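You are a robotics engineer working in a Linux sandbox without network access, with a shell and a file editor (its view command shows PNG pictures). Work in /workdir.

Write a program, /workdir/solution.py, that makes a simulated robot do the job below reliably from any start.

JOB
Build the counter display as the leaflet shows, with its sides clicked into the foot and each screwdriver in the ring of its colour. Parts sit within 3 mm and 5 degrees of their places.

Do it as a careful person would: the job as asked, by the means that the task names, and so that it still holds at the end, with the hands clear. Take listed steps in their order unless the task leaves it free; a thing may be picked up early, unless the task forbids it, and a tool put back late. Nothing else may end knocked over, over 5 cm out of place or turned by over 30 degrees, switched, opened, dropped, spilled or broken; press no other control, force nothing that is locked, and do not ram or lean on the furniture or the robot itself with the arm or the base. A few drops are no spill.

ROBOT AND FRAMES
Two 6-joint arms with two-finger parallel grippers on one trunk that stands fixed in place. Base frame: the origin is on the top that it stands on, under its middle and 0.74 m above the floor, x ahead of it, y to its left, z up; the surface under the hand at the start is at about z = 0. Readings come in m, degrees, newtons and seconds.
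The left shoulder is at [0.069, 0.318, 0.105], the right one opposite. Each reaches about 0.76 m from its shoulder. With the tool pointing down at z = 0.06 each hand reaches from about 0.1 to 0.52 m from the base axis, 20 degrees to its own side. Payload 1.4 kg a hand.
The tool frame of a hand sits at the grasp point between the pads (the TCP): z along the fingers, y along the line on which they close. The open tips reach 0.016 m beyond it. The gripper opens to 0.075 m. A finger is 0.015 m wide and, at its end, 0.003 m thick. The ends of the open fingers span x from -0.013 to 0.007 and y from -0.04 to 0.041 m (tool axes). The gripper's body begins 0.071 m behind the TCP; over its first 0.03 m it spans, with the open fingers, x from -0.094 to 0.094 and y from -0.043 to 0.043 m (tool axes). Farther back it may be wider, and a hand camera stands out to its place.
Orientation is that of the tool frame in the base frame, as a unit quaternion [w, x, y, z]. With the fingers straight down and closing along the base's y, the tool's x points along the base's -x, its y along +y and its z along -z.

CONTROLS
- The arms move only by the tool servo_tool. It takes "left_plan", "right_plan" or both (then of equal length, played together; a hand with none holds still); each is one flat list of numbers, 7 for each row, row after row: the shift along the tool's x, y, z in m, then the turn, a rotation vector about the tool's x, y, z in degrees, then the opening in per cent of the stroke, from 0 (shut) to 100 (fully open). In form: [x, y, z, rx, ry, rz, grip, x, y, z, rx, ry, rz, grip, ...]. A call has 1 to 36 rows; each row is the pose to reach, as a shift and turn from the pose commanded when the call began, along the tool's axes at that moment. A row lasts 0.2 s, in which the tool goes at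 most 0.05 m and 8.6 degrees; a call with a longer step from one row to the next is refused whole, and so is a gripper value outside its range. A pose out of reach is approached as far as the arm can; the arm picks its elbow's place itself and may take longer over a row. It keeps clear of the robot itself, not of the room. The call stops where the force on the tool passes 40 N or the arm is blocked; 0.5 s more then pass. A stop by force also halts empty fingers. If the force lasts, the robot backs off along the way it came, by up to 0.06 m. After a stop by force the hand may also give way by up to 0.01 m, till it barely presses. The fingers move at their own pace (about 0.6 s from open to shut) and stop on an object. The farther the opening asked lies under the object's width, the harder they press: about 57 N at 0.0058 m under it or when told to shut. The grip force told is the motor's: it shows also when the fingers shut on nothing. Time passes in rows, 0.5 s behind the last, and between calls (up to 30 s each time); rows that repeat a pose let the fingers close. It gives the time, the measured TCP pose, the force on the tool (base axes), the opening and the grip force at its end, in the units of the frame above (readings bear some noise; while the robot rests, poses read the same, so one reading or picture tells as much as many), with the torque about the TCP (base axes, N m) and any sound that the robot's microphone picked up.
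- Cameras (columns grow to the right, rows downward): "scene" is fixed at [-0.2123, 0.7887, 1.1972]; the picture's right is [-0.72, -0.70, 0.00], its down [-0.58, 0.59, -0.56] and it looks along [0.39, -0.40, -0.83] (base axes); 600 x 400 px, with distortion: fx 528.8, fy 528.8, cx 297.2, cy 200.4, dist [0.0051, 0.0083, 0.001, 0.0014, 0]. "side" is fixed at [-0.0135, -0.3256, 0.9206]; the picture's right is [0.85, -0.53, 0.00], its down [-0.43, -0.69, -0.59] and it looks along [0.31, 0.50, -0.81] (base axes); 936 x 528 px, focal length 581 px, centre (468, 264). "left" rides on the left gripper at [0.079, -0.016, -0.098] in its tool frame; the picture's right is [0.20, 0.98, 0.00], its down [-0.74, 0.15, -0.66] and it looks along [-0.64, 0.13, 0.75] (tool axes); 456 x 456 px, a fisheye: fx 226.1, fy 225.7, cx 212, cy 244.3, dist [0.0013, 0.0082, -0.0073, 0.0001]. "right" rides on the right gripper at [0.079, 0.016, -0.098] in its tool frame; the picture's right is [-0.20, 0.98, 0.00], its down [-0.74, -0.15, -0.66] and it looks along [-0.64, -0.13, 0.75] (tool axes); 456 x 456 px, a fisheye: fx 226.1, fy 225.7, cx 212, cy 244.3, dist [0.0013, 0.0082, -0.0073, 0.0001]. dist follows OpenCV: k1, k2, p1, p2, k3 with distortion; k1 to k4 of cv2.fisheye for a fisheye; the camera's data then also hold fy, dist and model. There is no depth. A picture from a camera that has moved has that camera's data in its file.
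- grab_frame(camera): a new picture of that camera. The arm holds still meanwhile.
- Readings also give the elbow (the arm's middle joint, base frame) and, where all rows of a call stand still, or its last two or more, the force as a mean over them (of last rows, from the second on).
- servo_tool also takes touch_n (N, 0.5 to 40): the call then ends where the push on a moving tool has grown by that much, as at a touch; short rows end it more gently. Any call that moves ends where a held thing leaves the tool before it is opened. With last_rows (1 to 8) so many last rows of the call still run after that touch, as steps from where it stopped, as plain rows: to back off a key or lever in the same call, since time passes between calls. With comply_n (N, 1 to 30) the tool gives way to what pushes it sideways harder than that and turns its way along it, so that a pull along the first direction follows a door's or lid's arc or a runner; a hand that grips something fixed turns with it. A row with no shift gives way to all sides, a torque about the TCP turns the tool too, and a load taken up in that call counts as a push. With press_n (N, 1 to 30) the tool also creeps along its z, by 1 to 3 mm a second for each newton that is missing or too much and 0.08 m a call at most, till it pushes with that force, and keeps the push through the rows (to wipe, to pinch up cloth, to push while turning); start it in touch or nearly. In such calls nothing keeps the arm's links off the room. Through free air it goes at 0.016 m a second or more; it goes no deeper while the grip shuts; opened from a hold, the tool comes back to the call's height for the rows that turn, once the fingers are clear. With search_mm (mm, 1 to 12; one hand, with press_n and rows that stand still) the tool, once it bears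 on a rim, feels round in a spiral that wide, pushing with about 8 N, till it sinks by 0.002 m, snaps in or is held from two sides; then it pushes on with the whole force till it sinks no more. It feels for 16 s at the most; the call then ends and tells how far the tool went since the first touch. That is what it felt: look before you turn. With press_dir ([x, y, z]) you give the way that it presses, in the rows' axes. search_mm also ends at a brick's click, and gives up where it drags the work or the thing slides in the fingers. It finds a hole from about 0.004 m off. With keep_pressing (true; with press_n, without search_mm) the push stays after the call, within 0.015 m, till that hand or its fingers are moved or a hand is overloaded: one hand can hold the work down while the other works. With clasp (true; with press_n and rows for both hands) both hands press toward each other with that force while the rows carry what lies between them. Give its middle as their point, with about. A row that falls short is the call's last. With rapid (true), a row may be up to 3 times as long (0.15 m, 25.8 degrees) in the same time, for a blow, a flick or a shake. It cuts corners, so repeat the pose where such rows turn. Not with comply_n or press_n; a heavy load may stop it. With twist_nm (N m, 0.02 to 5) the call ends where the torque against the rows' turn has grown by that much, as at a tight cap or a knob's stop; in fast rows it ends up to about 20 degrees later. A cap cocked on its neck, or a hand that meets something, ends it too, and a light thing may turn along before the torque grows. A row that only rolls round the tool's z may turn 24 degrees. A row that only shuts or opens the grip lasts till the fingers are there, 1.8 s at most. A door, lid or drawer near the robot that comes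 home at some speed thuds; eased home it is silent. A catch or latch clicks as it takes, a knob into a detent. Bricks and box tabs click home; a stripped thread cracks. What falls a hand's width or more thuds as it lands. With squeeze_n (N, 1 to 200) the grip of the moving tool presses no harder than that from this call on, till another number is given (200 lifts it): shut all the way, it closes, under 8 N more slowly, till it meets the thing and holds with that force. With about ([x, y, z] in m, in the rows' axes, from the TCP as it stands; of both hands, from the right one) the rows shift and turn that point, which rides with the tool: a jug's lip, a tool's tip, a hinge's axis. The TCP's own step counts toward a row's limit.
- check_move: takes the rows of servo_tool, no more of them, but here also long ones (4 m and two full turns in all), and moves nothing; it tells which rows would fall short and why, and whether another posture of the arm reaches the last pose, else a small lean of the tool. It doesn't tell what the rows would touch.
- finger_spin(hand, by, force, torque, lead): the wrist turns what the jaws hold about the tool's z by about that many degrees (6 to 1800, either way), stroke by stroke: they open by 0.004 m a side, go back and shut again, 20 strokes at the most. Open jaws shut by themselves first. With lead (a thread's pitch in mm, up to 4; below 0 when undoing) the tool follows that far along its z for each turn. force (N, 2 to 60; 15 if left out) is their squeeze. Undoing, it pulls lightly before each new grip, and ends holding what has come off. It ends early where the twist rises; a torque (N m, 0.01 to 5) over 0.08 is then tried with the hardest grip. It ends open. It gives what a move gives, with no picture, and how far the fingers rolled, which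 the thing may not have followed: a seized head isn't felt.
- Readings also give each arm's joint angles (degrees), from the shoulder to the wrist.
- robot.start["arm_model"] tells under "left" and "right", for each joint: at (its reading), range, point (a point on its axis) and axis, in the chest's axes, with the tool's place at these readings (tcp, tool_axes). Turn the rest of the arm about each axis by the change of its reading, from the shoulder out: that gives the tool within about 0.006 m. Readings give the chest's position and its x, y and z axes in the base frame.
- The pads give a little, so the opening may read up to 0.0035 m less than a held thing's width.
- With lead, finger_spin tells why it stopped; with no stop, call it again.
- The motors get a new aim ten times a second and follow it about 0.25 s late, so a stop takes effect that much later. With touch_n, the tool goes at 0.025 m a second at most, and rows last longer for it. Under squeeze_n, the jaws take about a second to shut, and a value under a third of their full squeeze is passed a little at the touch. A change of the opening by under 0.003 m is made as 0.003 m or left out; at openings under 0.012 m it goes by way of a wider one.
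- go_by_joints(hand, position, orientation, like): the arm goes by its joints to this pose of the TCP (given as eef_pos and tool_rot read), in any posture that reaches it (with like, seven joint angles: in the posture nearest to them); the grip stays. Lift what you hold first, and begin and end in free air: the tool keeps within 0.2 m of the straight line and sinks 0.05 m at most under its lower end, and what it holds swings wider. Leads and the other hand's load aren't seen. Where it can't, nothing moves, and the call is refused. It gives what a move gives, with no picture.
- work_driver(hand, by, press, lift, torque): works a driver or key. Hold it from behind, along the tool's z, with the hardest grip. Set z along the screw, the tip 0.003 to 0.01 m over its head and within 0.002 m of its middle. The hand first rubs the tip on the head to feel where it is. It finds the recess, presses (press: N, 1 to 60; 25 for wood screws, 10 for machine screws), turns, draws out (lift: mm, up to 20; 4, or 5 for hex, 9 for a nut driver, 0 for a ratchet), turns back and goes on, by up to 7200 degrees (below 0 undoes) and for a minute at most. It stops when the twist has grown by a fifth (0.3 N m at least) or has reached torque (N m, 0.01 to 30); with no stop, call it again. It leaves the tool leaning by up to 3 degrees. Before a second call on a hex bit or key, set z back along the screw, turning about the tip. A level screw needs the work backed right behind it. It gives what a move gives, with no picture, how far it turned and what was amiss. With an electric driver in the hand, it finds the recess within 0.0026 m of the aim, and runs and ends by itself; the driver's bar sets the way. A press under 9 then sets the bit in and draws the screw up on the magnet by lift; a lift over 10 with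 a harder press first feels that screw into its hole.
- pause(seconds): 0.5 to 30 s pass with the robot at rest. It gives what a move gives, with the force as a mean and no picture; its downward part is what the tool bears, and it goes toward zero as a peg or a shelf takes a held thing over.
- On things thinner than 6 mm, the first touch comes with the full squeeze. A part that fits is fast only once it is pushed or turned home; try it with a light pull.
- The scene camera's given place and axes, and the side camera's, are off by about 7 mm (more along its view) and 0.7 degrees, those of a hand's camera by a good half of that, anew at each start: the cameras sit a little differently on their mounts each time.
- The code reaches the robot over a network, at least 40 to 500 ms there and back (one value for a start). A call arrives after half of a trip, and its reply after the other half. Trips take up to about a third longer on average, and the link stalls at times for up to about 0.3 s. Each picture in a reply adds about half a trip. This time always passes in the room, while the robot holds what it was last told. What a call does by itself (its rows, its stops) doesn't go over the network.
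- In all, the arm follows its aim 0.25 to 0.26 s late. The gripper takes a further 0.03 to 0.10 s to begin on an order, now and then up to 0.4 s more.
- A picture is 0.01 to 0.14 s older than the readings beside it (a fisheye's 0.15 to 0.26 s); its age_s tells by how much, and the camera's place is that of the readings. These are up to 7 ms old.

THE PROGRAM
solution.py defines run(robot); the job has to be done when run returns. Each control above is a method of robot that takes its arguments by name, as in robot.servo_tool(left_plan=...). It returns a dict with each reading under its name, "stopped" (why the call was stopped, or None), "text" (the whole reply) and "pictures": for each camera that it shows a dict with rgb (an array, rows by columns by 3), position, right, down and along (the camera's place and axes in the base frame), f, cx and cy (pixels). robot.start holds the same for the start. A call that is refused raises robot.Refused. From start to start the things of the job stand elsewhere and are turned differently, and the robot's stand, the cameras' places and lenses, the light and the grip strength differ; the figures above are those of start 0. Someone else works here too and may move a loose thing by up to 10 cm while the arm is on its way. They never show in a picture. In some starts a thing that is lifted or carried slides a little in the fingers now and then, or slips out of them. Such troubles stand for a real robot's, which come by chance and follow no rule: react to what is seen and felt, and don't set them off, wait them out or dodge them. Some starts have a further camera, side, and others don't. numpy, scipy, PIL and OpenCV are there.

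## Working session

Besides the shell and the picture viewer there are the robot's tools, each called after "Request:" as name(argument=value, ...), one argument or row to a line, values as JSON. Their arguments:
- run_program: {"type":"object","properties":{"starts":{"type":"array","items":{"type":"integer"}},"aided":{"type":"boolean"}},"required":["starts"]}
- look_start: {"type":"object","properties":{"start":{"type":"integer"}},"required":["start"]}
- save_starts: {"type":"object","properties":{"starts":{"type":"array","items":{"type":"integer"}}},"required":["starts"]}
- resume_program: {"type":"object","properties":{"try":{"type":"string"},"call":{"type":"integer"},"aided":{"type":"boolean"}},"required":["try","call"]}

Start 0 reads:
time: 0.0
left_eef_pos: [0.1895, 0.6313, 0.1104]
left_tool_rot: [0.002, -0.002, 1.0, 0.012]
left_force: [0.2, 0.8, -0.3]
left_moment: [0.02, -0.01, -0.02]
left_width: 0.075
left_grasp_force: 0.0
left_joint angles: [-62.2, 21.3, 0.0, 82.5, 74.8, 90.3, -62.0]
left_elbow: [0.114, 0.4031, 0.351]
right_eef_pos: [0.3985, -0.2963, 0.1191]
right_tool_rot: [-0.016, 0.005, 1.0, 0.002]
right_force: [0.4, -1.1, 0.5]
right_moment: [0.02, -0.02, -0.01]
right_width: 0.075
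right_grasp_force: 0.0
right_joint angles: [0.4, 26.7, 0.0, 73.3, 81.8, 89.8, 1.0]
right_elbow: [0.198, -0.299, 0.3409]
chest position: [-0.0, -0.0, 0.1051]
chest axes: [[1.0, 0.0, 0.0], [0.0, 1.0, 0.0], [0.0, 0.0, 1.0]]
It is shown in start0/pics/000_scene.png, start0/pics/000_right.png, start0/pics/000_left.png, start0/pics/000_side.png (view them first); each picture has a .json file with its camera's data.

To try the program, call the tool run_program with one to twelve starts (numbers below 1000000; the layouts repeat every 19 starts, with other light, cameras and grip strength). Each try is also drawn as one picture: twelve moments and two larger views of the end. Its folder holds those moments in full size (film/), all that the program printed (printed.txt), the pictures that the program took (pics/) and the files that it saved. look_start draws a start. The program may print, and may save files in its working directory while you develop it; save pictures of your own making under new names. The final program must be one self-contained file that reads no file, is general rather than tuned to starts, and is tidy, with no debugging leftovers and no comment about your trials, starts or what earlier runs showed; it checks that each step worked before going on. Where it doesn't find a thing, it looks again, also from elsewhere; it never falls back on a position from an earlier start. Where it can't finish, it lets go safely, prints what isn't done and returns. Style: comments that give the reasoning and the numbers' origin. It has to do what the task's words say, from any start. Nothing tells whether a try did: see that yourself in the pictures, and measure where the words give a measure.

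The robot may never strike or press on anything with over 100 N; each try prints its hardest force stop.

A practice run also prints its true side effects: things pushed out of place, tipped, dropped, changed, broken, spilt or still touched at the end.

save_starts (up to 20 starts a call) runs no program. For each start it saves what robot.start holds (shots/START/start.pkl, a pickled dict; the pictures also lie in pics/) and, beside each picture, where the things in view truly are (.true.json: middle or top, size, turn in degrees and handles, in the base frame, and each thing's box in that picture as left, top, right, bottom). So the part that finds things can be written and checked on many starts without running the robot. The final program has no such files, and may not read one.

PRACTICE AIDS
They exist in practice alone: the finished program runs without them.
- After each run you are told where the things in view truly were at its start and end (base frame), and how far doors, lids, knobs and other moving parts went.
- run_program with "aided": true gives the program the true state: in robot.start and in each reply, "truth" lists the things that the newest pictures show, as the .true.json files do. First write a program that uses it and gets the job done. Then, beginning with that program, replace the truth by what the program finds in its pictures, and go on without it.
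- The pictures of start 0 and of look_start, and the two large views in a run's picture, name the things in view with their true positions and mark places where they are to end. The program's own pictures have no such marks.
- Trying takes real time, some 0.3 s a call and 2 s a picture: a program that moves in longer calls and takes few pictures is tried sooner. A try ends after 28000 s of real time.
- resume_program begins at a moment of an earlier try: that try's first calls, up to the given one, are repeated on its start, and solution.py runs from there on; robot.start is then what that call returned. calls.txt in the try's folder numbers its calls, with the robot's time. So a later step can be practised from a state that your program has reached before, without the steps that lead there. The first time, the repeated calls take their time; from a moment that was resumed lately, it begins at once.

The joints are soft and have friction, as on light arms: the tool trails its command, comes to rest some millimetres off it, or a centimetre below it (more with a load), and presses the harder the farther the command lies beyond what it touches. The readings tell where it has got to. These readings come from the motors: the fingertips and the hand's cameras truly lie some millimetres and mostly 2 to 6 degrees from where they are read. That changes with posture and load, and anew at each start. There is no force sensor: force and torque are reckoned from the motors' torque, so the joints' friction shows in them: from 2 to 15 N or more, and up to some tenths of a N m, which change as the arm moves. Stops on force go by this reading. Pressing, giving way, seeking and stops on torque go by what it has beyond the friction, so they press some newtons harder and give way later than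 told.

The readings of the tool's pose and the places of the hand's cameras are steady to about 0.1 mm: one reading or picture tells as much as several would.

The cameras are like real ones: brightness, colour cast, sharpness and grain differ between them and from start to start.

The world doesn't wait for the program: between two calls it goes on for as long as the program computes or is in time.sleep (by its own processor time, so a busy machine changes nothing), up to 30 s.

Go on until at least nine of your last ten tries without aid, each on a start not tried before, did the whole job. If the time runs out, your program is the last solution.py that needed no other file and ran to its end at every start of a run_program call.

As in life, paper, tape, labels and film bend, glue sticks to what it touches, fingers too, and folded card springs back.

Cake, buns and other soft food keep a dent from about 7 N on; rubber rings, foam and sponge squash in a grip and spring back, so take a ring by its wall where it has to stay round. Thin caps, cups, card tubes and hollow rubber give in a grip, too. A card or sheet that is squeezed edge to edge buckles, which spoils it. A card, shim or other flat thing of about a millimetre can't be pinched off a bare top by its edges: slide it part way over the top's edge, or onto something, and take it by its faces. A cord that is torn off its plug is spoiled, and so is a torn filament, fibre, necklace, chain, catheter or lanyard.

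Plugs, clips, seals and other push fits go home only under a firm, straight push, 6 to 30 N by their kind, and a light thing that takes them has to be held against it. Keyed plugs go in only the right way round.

```bash
cd /workdir; ls -laR . | head -50; cat start0/pics/*.json; nproc; free -g; python3 -c "import cv2, numpy, scipy; print(cv2.__version__, numpy.__version__, scipy.__version__)"
```

```text
.:
total 16
drwxr-xr-x  4 agent agent 4096 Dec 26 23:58 .
drwxr-xr-x 22 root  root  4096 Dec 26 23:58 ..
drwxr-xr-x  2 agent agent 4096 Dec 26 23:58 pics
drwxr-xr-x  3 agent agent 4096 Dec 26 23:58 start0

./pics:
total 8
drwxr-xr-x 2 agent agent 4096 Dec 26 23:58 .
drwxr-xr-x 4 agent agent 4096 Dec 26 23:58 ..

./start0:
total 12
drwxr-xr-x 3 agent agent 4096 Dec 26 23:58 .
drwxr-xr-x 4 agent agent 4096 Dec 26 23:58 ..
drwxr-xr-x 2 agent agent 4096 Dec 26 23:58 pics

./start0/pics:
total 1556
drwxr-xr-x 2 agent agent   4096 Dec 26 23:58 .
drwxr-xr-x 3 agent agent   4096 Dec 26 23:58 ..
-rw-r--r-- 1 agent agent    271 Jan  1  1970 000_left.json
-rw-r--r-- 1 agent agent 297600 Jan  1  1970 000_left.png
-rw-r--r-- 1 agent agent    276 Jan  1  1970 000_right.json
-rw-r--r-- 1 agent agent 293040 Jan  1  1970 000_right.png
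-rw-r--r-- 1 agent agent    274 Jan  1  1970 000_scene.json
-rw-r--r-- 1 agent agent 337251 Jan  1  1970 000_scene.png
-rw-r--r-- 1 agent agent    200 Jan  1  1970 000_side.json
-rw-r--r-- 1 agent agent 633515 Jan  1  1970 000_side.png
{"position": [0.1111, 0.6125, 0.2068], "right": [-0.207, 0.9781, 0.0212], "down": [0.7341, 0.141, 0.6641], "along": [0.6466, 0.153, -0.7472], "f": 226.1, "cx": 212.0, "cy": 244.3, "fy": 225.7, "dist": [0.0013, 0.0082, -0.0073, 0.0001], "model": "fisheye", "age_s": 0.203}{"position": [0.3224, -0.2796, 0.2198], "right": [0.213, 0.9771, -0.0044], "down": [0.7571, -0.1622, 0.6328], "along": [0.6175, -0.1382, -0.7743], "f": 226.1, "cx": 212.0, "cy": 244.3, "fy": 225.7, "dist": [0.0013, 0.0082, -0.0073, 0.0001], "model": "fisheye", "age_s": 0.217}{"position": [-0.2123, 0.7887, 1.1972], "right": [-0.7156, -0.6985, 0.0], "down": [-0.5788, 0.593, -0.5597], "along": [0.391, -0.4006, -0.8287], "f": 528.8, "cx": 297.2, "cy": 200.4, "fy": 528.8, "dist": [0.0051, 0.0083, 0.001, 0.0014, 0], "model": "radial", "age_s": 0.101}{"position": [-0.0135, -0.3256, 0.9206], "right": [0.8473, -0.5312, 0.0], "down": [-0.4299, -0.6858, -0.5873], "along": [0.3119, 0.4976, -0.8094], "f": 581.3, "cx": 468.0, "cy": 264.0, "age_s": 0.046}2
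               total        used        free      shared  buff/cache   available
Mem:               3           0           3           0           0           3
Swap:              0           0           0
4.12.0 2.3.5 1.16.1
```

View /workdir/start0/pics/000_scene.png

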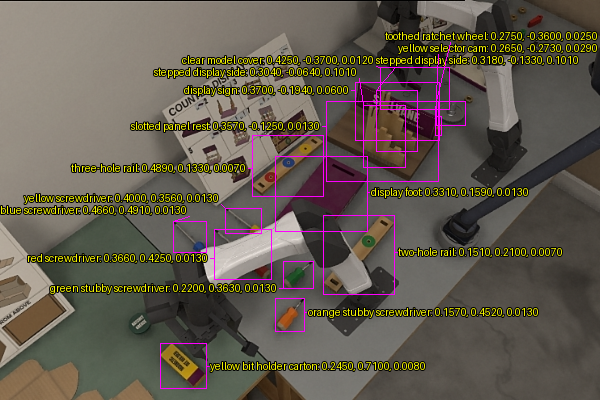

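View /workdir/start0/pics/000_side.png

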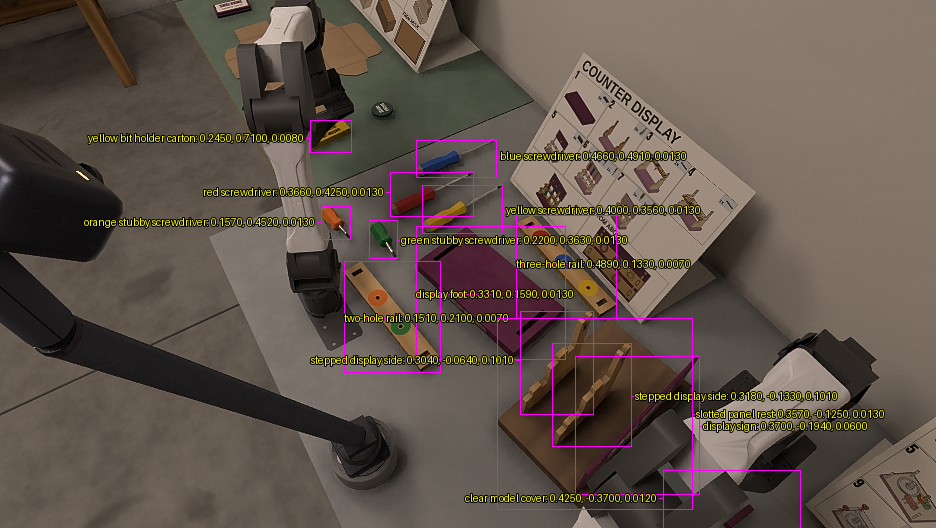

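View /workdir/start0/pics/000_left.png

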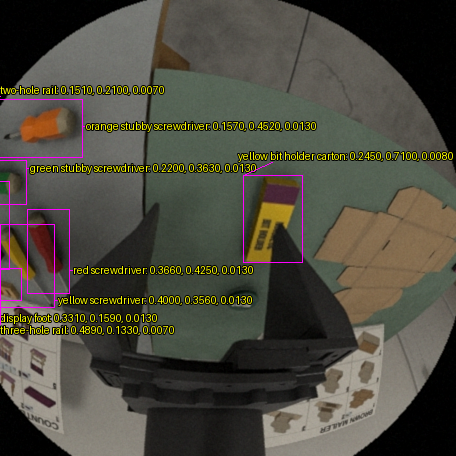

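View /workdir/start0/pics/000_right.png

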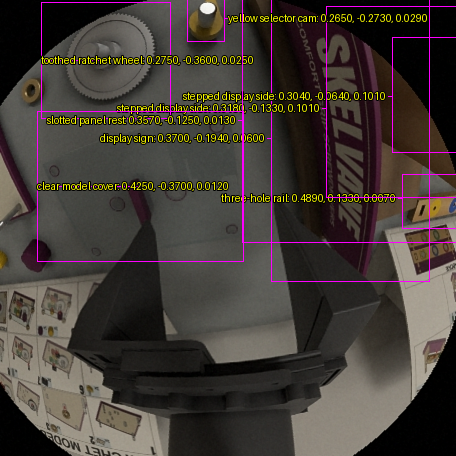

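Request:
save_starts(
  starts=[0,1,2,3,4,5,6,7,8,9,10,11,12,13,14,15,16,17,18],
)

```text
shots/0: start.pkl, pics/000_scene.true.json, pics/000_right.true.json, pics/000_left.true.json, pics/000_side.true.json
shots/1: start.pkl, pics/000_scene.true.json, pics/000_right.true.json, pics/000_left.true.json, pics/000_side.true.json
shots/2: start.pkl, pics/000_scene.true.json, pics/000_right.true.json, pics/000_left.true.json, pics/000_side.true.json
shots/3: start.pkl, pics/000_scene.true.json, pics/000_right.true.json, pics/000_left.true.json, pics/000_side.true.json
shots/4: start.pkl, pics/000_scene.true.json, pics/000_right.true.json, pics/000_left.true.json, pics/000_side.true.json
shots/5: start.pkl, pics/000_scene.true.json, pics/000_right.true.json, pics/000_left.true.json, pics/000_side.true.json
shots/6: start.pkl, pics/000_scene.true.json, pics/000_right.true.json, pics/000_left.true.json, pics/000_side.true.json
shots/7: start.pkl, pics/000_scene.true.json, pics/000_right.true.json, pics/000_left.true.json, pics/000_side.true.json
shots/8: start.pkl, pics/000_scene.true.json, pics/000_right.true.json, pics/000_left.true.json, pics/000_side.true.json
shots/9: start.pkl, pics/000_scene.true.json, pics/000_right.true.json, pics/000_left.true.json, pics/000_side.true.json
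shots/10: start.pkl, pics/000_scene.true.json, pics/000_right.true.json, pics/000_left.true.json, pics/000_side.true.json
shots/11: start.pkl, pics/000_scene.true.json, pics/000_right.true.json, pics/000_left.true.json, pics/000_side.true.json
shots/12: start.pkl, pics/000_scene.true.json, pics/000_right.true.json, pics/000_left.true.json, pics/000_side.true.json
shots/13: start.pkl, pics/000_scene.true.json, pics/000_right.true.json, pics/000_left.true.json, pics/000_side.true.json
shots/14: start.pkl, pics/000_scene.true.json, pics/000_right.true.json, pics/000_left.true.json, pics/000_side.true.json
shots/15: start.pkl, pics/000_scene.true.json, pics/000_right.true.json, pics/000_left.true.json, pics/000_side.true.json
shots/16: start.pkl, pics/000_scene.true.json, pics/000_right.true.json, pics/000_left.true.json, pics/000_side.true.json
shots/17: start.pkl, pics/000_scene.true.json, pics/000_right.true.json, pics/000_left.true.json, pics/000_side.true.json
shots/18: start.pkl, pics/000_scene.true.json, pics/000_right.true.json, pics/000_left.true.json, pics/000_side.true.json
```

```bash
cd /workdir; ls -R shots/0; cat shots/0/pics/000_side.true.json; echo; python3 -c "
import pickle
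s=pickle.load(open('shots/0/start.pkl','rb'))
for k,v in s.items():
    if k=='pictures':
        for c,p in v.items(): print(c,{a:(b if a!='rgb' else b.shape) for a,b in p.items()})
    else: print(k,':',v)
"
```

```text
shots/0:
pics
start.pkl

shots/0/pics:
000_left.json
000_left.png
000_left.true.json
000_right.json
000_right.png
000_right.true.json
000_scene.json
000_scene.png
000_scene.true.json
000_side.json
000_side.png
000_side.true.json
{"time_s": 0.0, "things": [{"name": "display foot", "centre": [0.331, 0.159, 0.013], "size": [0.26, 0.132, 0.026], "yaw": -79.0, "tilt": 0, "foot_top_z": [0.0, 0.026], "box": [416, 226, 565, 359]}, {"name": "display sign", "centre": [0.37, -0.194, 0.06], "size": [0.26, 0.005, 0.11], "yaw": 11.0, "tilt": 0, "foot_top_z": [0.005, 0.115], "box": [575, 356, 699, 494]}, {"name": "green stubby screwdriver", "centre": [0.22, 0.363, 0.013], "size": [0.029, 0.025, 0.096], "yaw": -1.0, "tilt": 90, "foot_top_z": [0.0, 0.025], "box": [369, 220, 397, 258]}, {"name": "orange stubby screwdriver", "centre": [0.157, 0.452, 0.013], "size": [0.029, 0.025, 0.096], "yaw": 7.0, "tilt": 90, "foot_top_z": [0.0, 0.025], "box": [321, 206, 350, 239]}, {"name": "two-hole rail", "centre": [0.151, 0.21, 0.007], "size": [0.256, 0.04, 0.014], "yaw": 96.0, "tilt": 0, "foot_top_z": [0.0, 0.014], "box": [344, 261, 440, 372]}, {"name": "red screwdriver", "centre": [0.366, 0.425, 0.013], "size": [0.029, 0.025, 0.2], "yaw": 92.0, "tilt": 90, "foot_top_z": [0.0, 0.025], "box": [390, 172, 473, 216]}, {"name": "blue screwdriver", "centre": [0.466, 0.491, 0.013], "size": [0.029, 0.025, 0.2], "yaw": 89.0, "tilt": 90, "foot_top_z": [0.0, 0.025], "box": [416, 140, 496, 177]}, {"name": "yellow screwdriver", "centre": [0.4, 0.356, 0.013], "size": [0.029, 0.025, 0.2], "yaw":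 95.0, "tilt": 90, "foot_top_z": [0.0, 0.025], "box": [422, 185, 502, 233]}, {"name": "three-hole rail", "centre": [0.489, 0.133, 0.007], "size": [0.256, 0.04, 0.014], "yaw": -88.0, "tilt": 0, "foot_top_z": [0.0, 0.014], "box": [516, 215, 616, 318]}, {"name": "stepped display side", "centre": [0.304, -0.064, 0.101], "size": [0.009, 0.124, 0.189], "yaw": -79.0, "tilt": 0, "foot_top_z": [0.006, 0.195], "box": [520, 311, 593, 414]}, {"name": "stepped display side", "centre": [0.318, -0.133, 0.101], "size": [0.009, 0.124, 0.189], "yaw": -79.0, "tilt": 0, "foot_top_z": [0.006, 0.195], "box": [552, 343, 631, 446]}, {"name": "yellow bit holder carton", "centre": [0.245, 0.71, 0.008], "size": [0.11, 0.036, 0.016], "yaw": 5.0, "tilt": 0, "foot_top_z": [0.0, 0.016], "box": [310, 120, 351, 152]}, {"name": "clear model cover", "centre": [0.425, -0.37, 0.012], "size": [0.206, 0.146, 0.023], "yaw": -90.0, "tilt": 0, "foot_top_z": [0.0, 0.023], "box": [663, 470, 800, 528]}, {"name": "yellow selector cam", "centre": [0.265, -0.273, 0.029], "size": [0.037, 0.026, 0.058], "yaw": -20.0, "tilt": 0, "foot_top_z": [0.0, 0.058]}, {"name": "toothed ratchet wheel", "centre": [0.275, -0.36, 0.025], "size": [0.084, 0.084, 0.05], "yaw": -90.0, "tilt": 0, "foot_top_z": [0.0, 0.05]}, {"name": "slotted panel rest", "centre": [0.357, -0.125, 0.013], "size": [0.176, 0.276, 0.025], "yaw": -79.0, "tilt": 0, "foot_top_z": [0.0, 0.025], "box": [497, 318, 692, 509]}]}
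stopped : None
text : time: 0.0
left_eef_pos: [0.1895, 0.6313, 0.1104]
left_tool_rot: [0.002, -0.002, 1.0, 0.012]
left_force: [0.2, 0.8, -0.3]
left_moment: [0.02, -0.01, -0.02]
left_width: 0.075
left_grasp_force: 0.0
left_joint angles: [-62.2, 21.3, 0.0, 82.5, 74.8, 90.3, -62.0]
left_elbow: [0.114, 0.4031, 0.351]
right_eef_pos: [0.3985, -0.2963, 0.1191]
right_tool_rot: [-0.016, 0.005, 1.0, 0.002]
right_force: [0.4, -1.1, 0.5]
right_moment: [0.02, -0.02, -0.01]
right_width: 0.075
right_grasp_force: 0.0
right_joint angles: [0.4, 26.7, 0.0, 73.3, 81.8, 89.8, 1.0]
right_elbow: [0.198, -0.299, 0.3409]
chest position: [-0.0, -0.0, 0.1051]
chest axes: [[1.0, 0.0, 0.0], [0.0, 1.0, 0.0], [0.0, 0.0, 1.0]]
time : 0.0
left_eef_pos : [0.1895, 0.6313, 0.1104]
left_tool_rot : [0.002, -0.002, 1.0, 0.012]
left_force : [0.2, 0.8, -0.3]
left_moment : [0.02, -0.01, -0.02]
left_width : 0.075
left_grasp_force : 0.0
left_joint angles : [-62.2, 21.3, 0.0, 82.5, 74.8, 90.3, -62.0]
left_elbow : [0.114, 0.4031, 0.351]
right_eef_pos : [0.3985, -0.2963, 0.1191]
right_tool_rot : [-0.016, 0.005, 1.0, 0.002]
right_force : [0.4, -1.1, 0.5]
right_moment : [0.02, -0.02, -0.01]
right_width : 0.075
right_grasp_force : 0.0
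right_joint angles : [0.4, 26.7, 0.0, 73.3, 81.8, 89.8, 1.0]
right_elbow : [0.198, -0.299, 0.3409]
chest position : [-0.0, -0.0, 0.1051]
chest axes : [[1.0, 0.0, 0.0], [0.0, 1.0, 0.0], [0.0, 0.0, 1.0]]
scene {'position': array([-0.2123,  0.7887,  1.1972]), 'right': array([-0.7156, -0.6985,  0.    ]), 'down': array([-0.5788,  0.593 , -0.5597]), 'along': array([ 0.391 , -0.4006, -0.8287]), 'f': 528.8, 'cx': 297.2, 'cy': 200.4, 'fy': 528.8, 'dist': array([0.0051, 0.0083, 0.001 , 0.0014, 0.    ]), 'model': 'radial', 'age_s': 0.101, 'rgb': (400, 600, 3)}
right {'position': array([ 0.3224, -0.2796,  0.2198]), 'right': array([ 0.213 ,  0.9771, -0.0044]), 'down': array([ 0.7571, -0.1622,  0.6328]), 'along': array([ 0.6175, -0.1382, -0.7743]), 'f': 226.1, 'cx': 212.0, 'cy': 244.3, 'fy': 225.7, 'dist': array([ 0.0013,  0.0082, -0.0073,  0.0001]), 'model': 'fisheye', 'age_s': 0.217, 'rgb': (456, 456, 3)}
left {'position': array([0.1111, 0.6125, 0.2068]), 'right': array([-0.207 ,  0.9781,  0.0212]), 'down': array([0.7341, 0.141 , 0.6641]), 'along': array([ 0.6466,  0.153 , -0.7472]), 'f': 226.1, 'cx': 212.0, 'cy': 244.3, 'fy': 225.7, 'dist': array([ 0.0013,  0.0082, -0.0073,  0.0001]), 'model': 'fisheye', 'age_s': 0.203, 'rgb': (456, 456, 3)}
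side {'position': array([-0.0135, -0.3256,  0.9206]), 'right': array([ 0.8473, -0.5312,  0.    ]), 'down': array([-0.4299, -0.6858, -0.5873]), 'along': array([ 0.3119,  0.4976, -0.8094]), 'f': 581.3, 'cx': 468.0, 'cy': 264.0, 'age_s': 0.046, 'rgb': (528, 936, 3)}
arm_model : {'left': {'at': [-62.2, 21.3, 0.0, 82.51, 74.82, 90.34, -61.95], 'range': [[-148.0, 173.0], [-88.0, 118.0], [0.0, 0.0], [2.0, 175.0], [-88.0, 88.0], [2.0, 178.0], [-118.0, 118.0]], 'point': [[0.06, 0.3, -0.0409], [0.0694, 0.3177, 0.0], [0.0694, 0.3177, 0.0], [0.1141, 0.4025, 0.246], [0.2317, 0.6256, 0.2458], [0.251, 0.6621, 0.1727], [0.2327, 0.628, 0.1365]], 'axis': [[0.0, 0.0, -1.0], [-0.8846, 0.4664, 0.0], [0.0, 0.0, 0.0], [-0.8846, 0.4664, 0.0], [-0.8846, 0.4664, 0.0], [0.4663, 0.8843, 0.0238], [-0.0059, -0.0238, 0.9997]], 'slides': [False, False, False, False, False, False, False], 'tcp': [0.1895, 0.631, 0.0053], 'tool_axes': [[-1.0, -0.0043, -0.006], [-0.0044, 0.9997, 0.0238], [0.0059, 0.0238, -0.9997]]}, 'right': {'at': [0.38, 26.66, 0.0, 73.3, 81.83, 89.8, 0.97], 'range': [[-148.0, 173.0], [-88.0, 118.0], [0.0, 0.0], [2.0, 175.0], [-88.0, 88.0], [2.0, 178.0], [-118.0, 118.0]], 'point': [[0.06, -0.3, -0.0409], [0.08, -0.2998, 0.0], [0.08, -0.2998, 0.0], [0.1985, -0.2991, 0.236], [0.4501, -0.2974, 0.2527], [0.4873, -0.2972, 0.1775], [0.4467, -0.2973, 0.1434]], 'axis': [[0.0, 0.0, 1.0], [-0.0067, 1.0, 0.0], [0.0, 0.0, 0.0], [-0.0067, 1.0, 0.0], [-0.0067, 1.0, 0.0], [-0.9995, -0.0067, 0.0313], [-0.0313, 0.0033, -0.9995]], 'slides': [False, False, False, False, False, False, False], 'tcp': [0.3986, -0.2964, 0.0139], 'tool_axes': [[-0.9995, 0.0103, 0.0314], [0.0104, 0.9999, 0.0029], [-0.0313, 0.0033, -0.9995]]}}
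```

```bash
cd /workdir; mkdir -p v; python3 -c "
import pickle, json, glob, cv2, numpy as np
for s in range(19):
    d=pickle.load(open(f'shots/{s}/start.pkl','rb'))
    print('==',s,list(d['pictures'].keys()), d['left_eef_pos'], d['right_eef_pos'], d['left_tool_rot'], d['right_tool_rot'])
    for c in ('scene','side'):
        if c in d['pictures']:
            p=d['pictures'][c]; print('  ',c,p['position'],p['along'],p['f'],p['rgb'].shape)
    seen={}
    for f in glob.glob(f'shots/{s}/pics/*.true.json'):
        for t in json.load(open(f))['things']:
            seen[(t['name'],tuple(t['centre']))]=t
    for k in sorted(seen):
        t=seen[k]
        if any(w in t['name'] for w in ('display','screwdriver','rail','rest')): print('    ',t['name'],t['centre'],t['yaw'],t['size'])
" > v/all.txt; head -100 v/all.txt
python3 -c "
import pickle,cv2
d=pickle.load(open('/workdir/shots/0/start.pkl','rb'))
im=d['pictures']['side']['rgb'][:,:,::-1]
cv2.imwrite('/workdir/v/a.png',cv2.resize(im[40:340,490:780],None,fx=4,fy=4,interpolation=cv2.INTER_CUBIC))
cv2.imwrite('/workdir/v/b.png',cv2.resize(im[130:528,300:720],None,fx=3,fy=3,interpolation=cv2.INTER_CUBIC))
"
```

```text
== 0 ['scene', 'right', 'left', 'side'] [0.1895, 0.6313, 0.1104] [0.3985, -0.2963, 0.1191] [0.002, -0.002, 1.0, 0.012] [-0.016, 0.005, 1.0, 0.002]
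   scene [-0.2123  0.7887  1.1972] [ 0.391  -0.4006 -0.8287] 528.8 (400, 600, 3)
   side [-0.0135 -0.3256  0.9206] [ 0.3119  0.4976 -0.8094] 581.3 (528, 936, 3)
     blue screwdriver [0.466, 0.491, 0.013] 89.0 [0.029, 0.025, 0.2]
     display foot [0.331, 0.159, 0.013] -79.0 [0.26, 0.132, 0.026]
     display sign [0.37, -0.194, 0.06] 11.0 [0.26, 0.005, 0.11]
     green stubby screwdriver [0.22, 0.363, 0.013] -1.0 [0.029, 0.025, 0.096]
     orange stubby screwdriver [0.157, 0.452, 0.013] 7.0 [0.029, 0.025, 0.096]
     red screwdriver [0.366, 0.425, 0.013] 92.0 [0.029, 0.025, 0.2]
     slotted panel rest [0.357, -0.125, 0.013] -79.0 [0.176, 0.276, 0.025]
     stepped display side [0.304, -0.064, 0.101] -79.0 [0.009, 0.124, 0.189]
     stepped display side [0.318, -0.133, 0.101] -79.0 [0.009, 0.124, 0.189]
     three-hole rail [0.489, 0.133, 0.007] -88.0 [0.256, 0.04, 0.014]
     two-hole rail [0.151, 0.21, 0.007] 96.0 [0.256, 0.04, 0.014]
     yellow screwdriver [0.4, 0.356, 0.013] 95.0 [0.029, 0.025, 0.2]
== 1 ['scene', 'right', 'left', 'side'] [0.3978, 0.296, 0.1125] [0.3989, -0.2967, 0.1192] [-0.009, 0.0, 1.0, -0.004] [-0.013, 0.001, 1.0, 0.003]
   scene [-0.4585  1.0699  0.9622] [ 0.5577 -0.5027 -0.6605] 528.8 (400, 600, 3)
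   side [0.3169 1.0274 0.7591] [-0.0974 -0.6485 -0.755 ] 644.1 (528, 936, 3)
     blue screwdriver [0.395, 0.694, 0.013] 90.0 [0.029, 0.025, 0.2]
     display foot [0.326, 0.371, 0.013] -96.0 [0.26, 0.132, 0.026]
     display leaflet [0.612, 0.378, 0.133] -90.0 [0.42, 0.193, 0.265]
     display sign [0.284, 0.012, 0.06] -7.0 [0.26, 0.005, 0.11]
     green stubby screwdriver [0.209, 0.505, 0.013] 6.0 [0.029, 0.025, 0.096]
     orange stubby screwdriver [0.229, 0.685, 0.013] 0.0 [0.029, 0.025, 0.096]
     red screwdriver [0.369, 0.609, 0.013] 92.0 [0.029, 0.025, 0.2]
     stepped display side [0.253, 0.086, 0.101] -97.0 [0.009, 0.124, 0.189]
     stepped display side [0.261, 0.156, 0.101] -97.0 [0.009, 0.124, 0.189]
     three-hole rail [0.458, 0.354, 0.007] 91.0 [0.256, 0.04, 0.014]
     two-hole rail [0.132, 0.547, 0.007] 87.0 [0.256, 0.04, 0.014]
     yellow screwdriver [0.378, 0.544, 0.013] 91.0 [0.029, 0.025, 0.2]
== 2 ['scene', 'right', 'left', 'side'] [0.3989, 0.2961, 0.112] [0.398, -0.2962, 0.1193] [-0.007, 0.0, 1.0, -0.003] [-0.017, 0.0, 1.0, 0.004]
   scene [-0.2832  0.751   0.8235] [ 0.5519 -0.3666 -0.749 ] 505.6 (400, 600, 3)
   side [-0.6886  1.1526  1.31  ] [ 0.5524 -0.4545 -0.6988] 725.3 (528, 936, 3)
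     blue screwdriver [0.368, 0.684, 0.013] 91.0 [0.029, 0.025, 0.2]
     display foot [0.279, 0.293, 0.013] 5.0 [0.26, 0.132, 0.026]
     display leaflet [0.609, 0.362, 0.133] -89.0 [0.42, 0.193, 0.265]
     display sign [0.341, 0.0, 0.06] 4.0 [0.26, 0.005, 0.11]
     green stubby screwdriver [0.232, 0.556, 0.013] -17.0 [0.029, 0.025, 0.096]
     orange stubby screwdriver [0.23, 0.689, 0.013] -7.0 [0.029, 0.025, 0.096]
     red screwdriver [0.395, 0.625, 0.013] 86.0 [0.029, 0.025, 0.2]
     stepped display side [0.292, 0.138, 0.101] -86.0 [0.009, 0.124, 0.189]
     stepped display side [0.296, 0.068, 0.101] -86.0 [0.009, 0.124, 0.189]
     three-hole rail [0.463, 0.376, 0.007] -92.0 [0.256, 0.04, 0.014]
     two-hole rail [0.133, 0.521, 0.007] 80.0 [0.256, 0.04, 0.014]
     yellow screwdriver [0.38, 0.56, 0.013] 91.0 [0.029, 0.025, 0.2]
== 3 ['scene', 'right', 'left', 'side'] [0.1581, 0.5411, 0.1249] [0.3971, -0.2963, 0.1256] [-0.005, -0.001, 1.0, 0.006] [-0.018, 0.001, 1.0, 0.003]
   scene [-0.3193 -0.5438  1.1229] [ 0.4981  0.4697 -0.7289] 528.8 (400, 600, 3)
   side [-0.1376  0.9112  1.1224] [ 0.3473 -0.508  -0.7882] 725.3 (528, 936, 3)
     blue screwdriver [0.44, 0.514, 0.013] 87.0 [0.029, 0.025, 0.2]
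     display foot [0.351, 0.159, 0.013] -95.0 [0.26, 0.132, 0.026]
     display sign [0.288, -0.156, 0.06] 1.0 [0.26, 0.005, 0.11]
     green stubby screwdriver [0.223, 0.362, 0.013] -3.0 [0.029, 0.025, 0.096]
     orange stubby screwdriver [0.197, 0.488, 0.013] 36.0 [0.029, 0.025, 0.096]
     red screwdriver [0.365, 0.433, 0.013] 90.0 [0.029, 0.025, 0.2]
     stepped display side [0.247, -0.016, 0.101] -89.0 [0.009, 0.124, 0.189]
     stepped display side [0.248, -0.086, 0.101] -89.0 [0.009, 0.124, 0.189]
     three-hole rail [0.465, 0.165, 0.007] -90.0 [0.256, 0.04, 0.014]
     two-hole rail [0.162, 0.228, 0.007] 88.0 [0.256, 0.04, 0.014]
     yellow screwdriver [0.388, 0.38, 0.013] 87.0 [0.029, 0.025, 0.2]
== 4 ['scene', 'right', 'left', 'side'] [0.1877, 0.6303, 0.1154] [0.3956, -0.2964, 0.1233] [-0.002, -0.001, 1.0, 0.01] [-0.02, 0.001, 1.0, 0.003]
   scene [-0.2883 -0.3337  0.8484] [ 0.4408  0.6284 -0.6409] 528.8 (400, 600, 3)
   side [ 0.5554 -0.4758  0.8484] [-0.2404  0.728  -0.6421] 725.3 (528, 936, 3)
     blue screwdriver [0.46, 0.696, 0.013] 85.0 [0.029, 0.025, 0.2]
     display foot [0.337, 0.365, 0.013] -85.0 [0.26, 0.132, 0.026]
     display sign [0.243, 0.029, 0.06] -7.0 [0.26, 0.005, 0.11]
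     green stubby screwdriver [0.167, 0.582, 0.013] -6.0 [0.029, 0.025, 0.096]
     orange stubby screwdriver [0.208, 0.696, 0.013] 11.0 [0.029, 0.025, 0.096]
     red screwdriver [0.369, 0.622, 0.013] 92.0 [0.029, 0.025, 0.2]
     stepped display side [0.211, 0.103, 0.101] -97.0 [0.009, 0.124, 0.189]
     stepped display side [0.219, 0.172, 0.101] -97.0 [0.009, 0.124, 0.189]
     three-hole rail [0.465, 0.365, 0.007] -90.0 [0.256, 0.04, 0.014]
     two-hole rail [0.176, 0.378, 0.007] -92.0 [0.256, 0.04, 0.014]
     yellow screwdriver [0.371, 0.556, 0.013] 80.0 [0.029, 0.025, 0.2]
== 5 ['scene', 'right', 'left', 'side'] [0.3985, 0.2966, 0.1123] [0.3994, -0.2963, 0.119] [-0.007, -0.001, 1.0, -0.003] [-0.013, 0.001, 1.0, 0.003]
   scene [-0.1163 -0.3669  0.8939] [ 0.3539  0.5468 -0.7587] 449.4 (400, 600, 3)
   side [-0.1349  0.8186  0.6626] [ 0.4604 -0.608  -0.6468] 711.5 (528, 936, 3)
     blue screwdriver [0.464, 0.501, 0.013] 97.0 [0.029, 0.025, 0.2]
     display foot [0.338, 0.181, 0.013] -93.0 [0.26, 0.132, 0.026]
     display sign [0.354, -0.192, 0.06] -5.0 [0.26, 0.005, 0.11]
     green stubby screwdriver [0.208, 0.299, 0.013] 0.0 [0.029, 0.025, 0.096]
     orange stubby screwdriver [0.15, 0.445, 0.013] 16.0 [0.029, 0.025, 0.096]
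     red screwdriver [0.384, 0.421, 0.013] 94.0 [0.029, 0.025, 0.2]
     slotted panel rest [0.36, -0.122, 0.013] -95.0 [0.176, 0.276, 0.025]
     stepped display side [0.32, -0.118, 0.101] -95.0 [0.009, 0.124, 0.189]
     stepped display side [0.327, -0.048, 0.101] -95.0 [0.009, 0.124, 0.189]
     three-hole rail [0.458, 0.153, 0.007] -95.0 [0.256, 0.04, 0.014]
     two-hole rail [0.098, 0.157, 0.007] 171.0 [0.256, 0.04, 0.014]
     yellow screwdriver [0.394, 0.354, 0.013] 90.0 [0.029, 0.025, 0.2]
== 6 ['scene', 'right', 'left', 'side'] [0.3985, 0.2963, 0.1122] [0.3991, -0.2967, 0.1184] [-0.007, 0.0, 1.0, -0.003] [-0.013, 0.001, 1.0, 0.003]
   scene [0.0758 1.1047 0.6715] [ 0.1492 -0.7463 -0.6486] 438.6 (400, 600, 3)
   side [-0.0194  1.7552  1.0321] [ 0.1476 -0.8113 -0.5657] 725.3 (528, 936, 3)
     blue screwdriver [0.417, 0.708, 0.013] 101.0 [0.029, 0.025, 0.2]
     display foot [0.359, 0.34, 0.013] -89.0 [0.26, 0.132, 0.026]
     display leaflet [0.624, 0.365, 0.133] -90.0 [0.42, 0.193, 0.265]
     display sign [0.338, 0.008, 0.06] -12.0 [0.26, 0.005, 0.11]
     green stubby screwdriver [0.127, 0.471, 0.013] -30.0 [0.029, 0.025, 0.096]
     orange stubby screwdriver [0.134, 0.679, 0.013] 31.0 [0.029, 0.025, 0.096]
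     red screwdriver [0.413, 0.619, 0.013] 84.0 [0.029, 0.025, 0.2]
     stepped display side [0.314, 0.085, 0.101] -102.0 [0.009, 0.124, 0.189]
     stepped display side [0.329, 0.153, 0.101] -102.0 [0.009, 0.124, 0.189]
```

View /workdir/v/a.png

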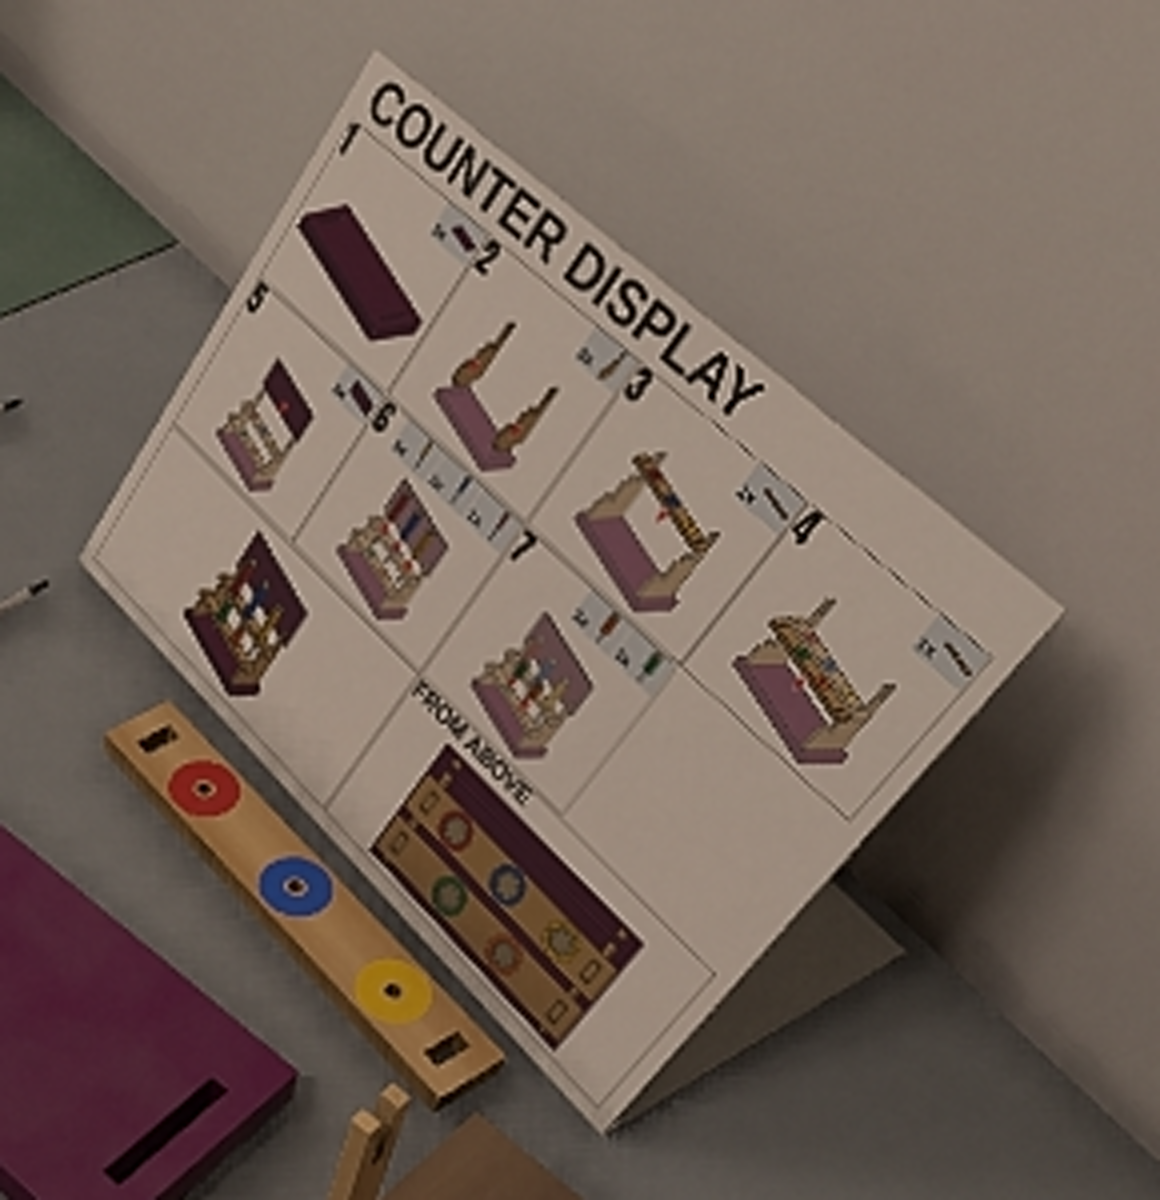

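View /workdir/v/b.png

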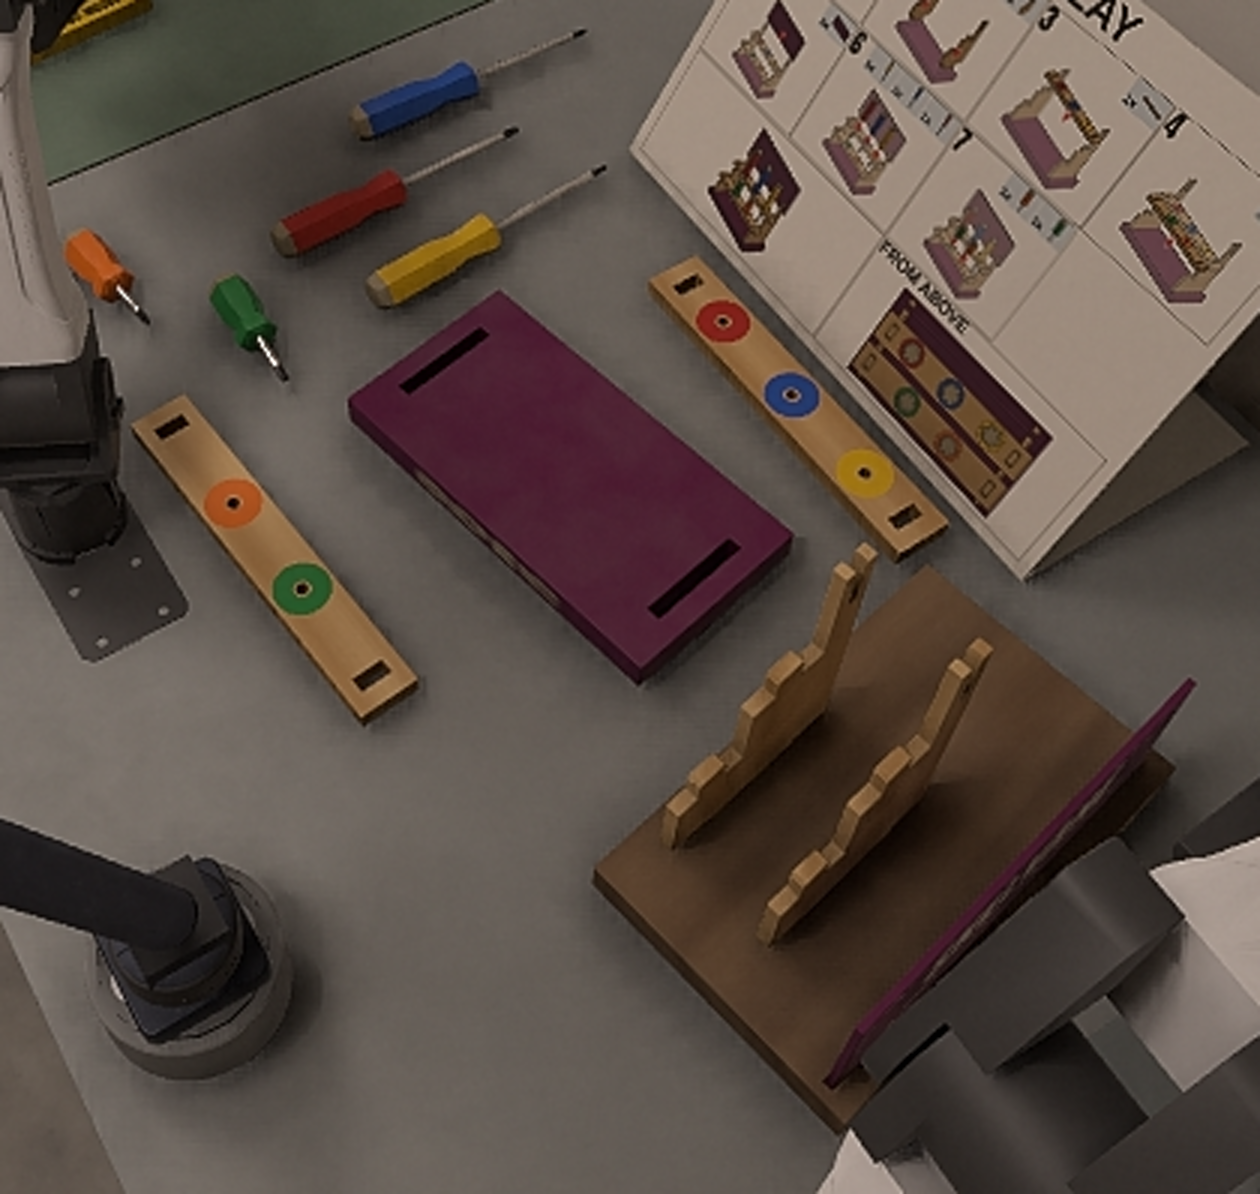

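```bash
cd /workdir; python3 -c "
import pickle, json, glob, cv2, numpy as np
for s in range(19):
    d=pickle.load(open(f'shots/{s}/start.pkl','rb'))
    seen={}
    for f in glob.glob(f'shots/{s}/pics/*.true.json'):
        for t in json.load(open(f))['things']:
            seen[(t['name'],tuple(t['centre']))]=t
    o=[]
    for k in sorted(seen):
        t=seen[k]
        if any(w in t['name'] for w in ('display','screwdriver','rail')) and 'leaf' not in t['name']: o.append('%s(%d,%d,%d)'%(t['name'].replace('display ','').replace('stepped ','')[:4],t['centre'][0]*1000,t['centre'][1]*1000,t['yaw']))
    print(s,'side' in d['pictures'],np.round(d['left_eef_pos'],2)[:2],np.round(d['right_eef_pos'],2)[:2],' '.join(o))
ims=[]
for s in range(19):
    d=pickle.load(open(f'shots/{s}/start.pkl','rb'))
    im=d['pictures']['scene']['rgb'][:,:,::-1].copy()
    cv2.putText(im,str(s),(5,30),0,1,(0,255,255),2)
    ims.append(im)
ims.append(ims[0]*0)
ims.append(ims[0]*0)
cv2.imwrite('v/a.png',np.vstack([np.hstack(ims[i*3:i*3+3]) for i in range(3)]))
cv2.imwrite('v/b.png',np.vstack([np.hstack(ims[i*3:i*3+3]) for i in range(3,7)]))
"
```

```text
0 True [0.19 0.63] [ 0.4 -0.3] blue(466,491,89) foot(331,159,-79) sign(370,-194,11) gree(220,363,-1) oran(157,452,7) red (366,425,92) side(304,-64,-79) side(318,-133,-79) thre(489,133,-88) two-(151,210,96) yell(400,356,95)
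1 True [0.4 0.3] [ 0.4 -0.3] blue(395,694,90) foot(326,371,-96) sign(284,12,-7) gree(209,505,6) oran(229,685,0) red (369,609,92) side(253,86,-97) side(261,156,-97) thre(458,354,91) two-(132,547,87) yell(378,544,91)
2 True [0.4 0.3] [ 0.4 -0.3] blue(368,684,91) foot(279,293,5) sign(341,0,4) gree(232,556,-17) oran(230,689,-7) red (395,625,86) side(292,138,-86) side(296,68,-86) thre(463,376,-92) two-(133,521,80) yell(380,560,91)
3 True [0.16 0.54] [ 0.4 -0.3] blue(440,514,87) foot(351,159,-95) sign(288,-156,1) gree(223,362,-3) oran(197,488,36) red (365,433,90) side(247,-16,-89) side(248,-86,-89) thre(465,165,-90) two-(162,228,88) yell(388,380,87)
4 True [0.19 0.63] [ 0.4 -0.3] blue(460,696,85) foot(337,365,-85) sign(243,29,-7) gree(167,582,-6) oran(208,696,11) red (369,622,92) side(211,103,-97) side(219,172,-97) thre(465,365,-90) two-(176,378,-92) yell(371,556,80)
5 True [0.4 0.3] [ 0.4 -0.3] blue(464,501,97) foot(338,181,-93) sign(354,-192,-5) gree(208,299,0) oran(150,445,16) red (384,421,94) side(320,-118,-95) side(327,-48,-95) thre(458,153,-95) two-(98,157,171) yell(394,354,90)
6 True [0.4 0.3] [ 0.4 -0.3] blue(417,708,101) foot(359,340,-89) sign(338,8,-12) gree(127,471,-30) oran(134,679,31) red (413,619,84) side(314,85,-102) side(329,153,-102) thre(468,344,-90) two-(232,379,91) yell(380,532,84)
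7 True [0.4 0.3] [ 0.4 -0.3] blue(486,292,98) foot(313,-57,-85) sign(329,-392,3) gree(199,163,-29) oran(208,284,-14) red (371,212,92) side(283,-255,-87) side(287,-325,-87) thre(457,-16,-85) two-(120,-43,-93) yell(371,161,89)
8 True [0.4 0.3] [ 0.4 -0.3] blue(373,704,93) foot(324,364,-83) sign(317,31,9) gree(227,570,-10) oran(234,697,5) red (387,621,98) side(256,163,-81) side(266,94,-81) thre(460,356,-84) two-(92,485,-66) yell(386,554,95)
9 True [0.4 0.3] [ 0.4 -0.3] blue(391,290,98) foot(309,-50,-82) sign(335,-399,3) gree(236,167,-5) oran(157,200,30) red (396,214,85) side(288,-261,-87) side(292,-331,-87) thre(452,-40,-89) two-(131,-6,-73) yell(401,143,90)
10 True [0.19 0.63] [ 0.4 -0.3] blue(420,497,80) foot(295,165,-90) sign(323,-206,0) gree(178,378,-4) oran(181,497,-3) red (321,411,95) side(283,-136,-90) side(283,-66,-90) thre(401,129,88) two-(159,177,-96) yell(325,355,91)
11 True [0.4 0.3] [ 0.4 -0.3] blue(459,312,81) foot(319,-48,-72) sign(362,-385,-2) gree(156,169,-15) oran(251,270,-29) red (404,225,94) side(323,-314,-92) side(327,-236,-92) thre(470,-8,-89) two-(153,-36,102) yell(370,164,90)
12 True [0.4 0.3] [ 0.4 -0.3] blue(393,589,85) foot(336,272,-82) sign(243,-81,0) gree(130,425,-23) oran(193,544,19) red (376,531,89) side(203,-11,-90) side(203,59,-90) thre(471,240,-89) two-(202,238,-89) yell(405,468,95)
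13 True [0.19 0.63] [ 0.4 -0.3] blue(461,584,104) foot(326,246,-90) sign(303,-102,3) gree(181,433,3) oran(167,562,-15) red (366,510,90) side(254,35,-87) side(258,-35,-87) thre(452,267,91) two-(176,230,-78) yell(372,438,94)
14 True [0.4 0.3] [ 0.4 -0.3] blue(375,449,100) foot(351,120,-92) sign(309,-253,3) gree(208,296,-17) oran(132,444,3) red (382,372,93) side(261,-116,-87) side(265,-186,-87) thre(465,115,-90) two-(208,92,-76) yell(382,321,91)
15 True [0.19 0.63] [ 0.4 -0.3] blue(415,610,85) foot(331,259,-95) sign(325,-119,-1) gree(153,468,-18) oran(230,577,-8) red (384,523,94) side(286,-49,-91) side(287,21,-91) thre(458,198,-89) two-(196,218,-81) yell(385,454,88)
16 True [0.4 0.3] [ 0.4 -0.3] blue(383,672,92) foot(350,343,-94) sign(367,9,12) gree(194,553,-10) oran(148,678,-13) red (381,617,88) side(298,137,-78) side(313,69,-78) thre(478,360,-94) two-(202,347,-75) yell(369,539,95)
17 True [0.4 0.3] [ 0.38 -0.41] blue(390,412,97) foot(346,87,-88) sign(333,-256,-2) gree(226,275,-5) oran(147,386,39) red (369,331,92) side(296,-184,-92) side(298,-114,-92) thre(462,80,-87) two-(154,98,98) yell(365,254,89)
18 True [0.4 0.3] [ 0.4 -0.3] blue(411,297,106) foot(345,-36,91) sign(356,-389,-1) gree(137,144,-17) oran(154,285,22) red (374,214,97) side(317,-318,-91) side(318,-248,-91) thre(476,-19,-84) two-(144,-62,72) yell(366,147,93)
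```

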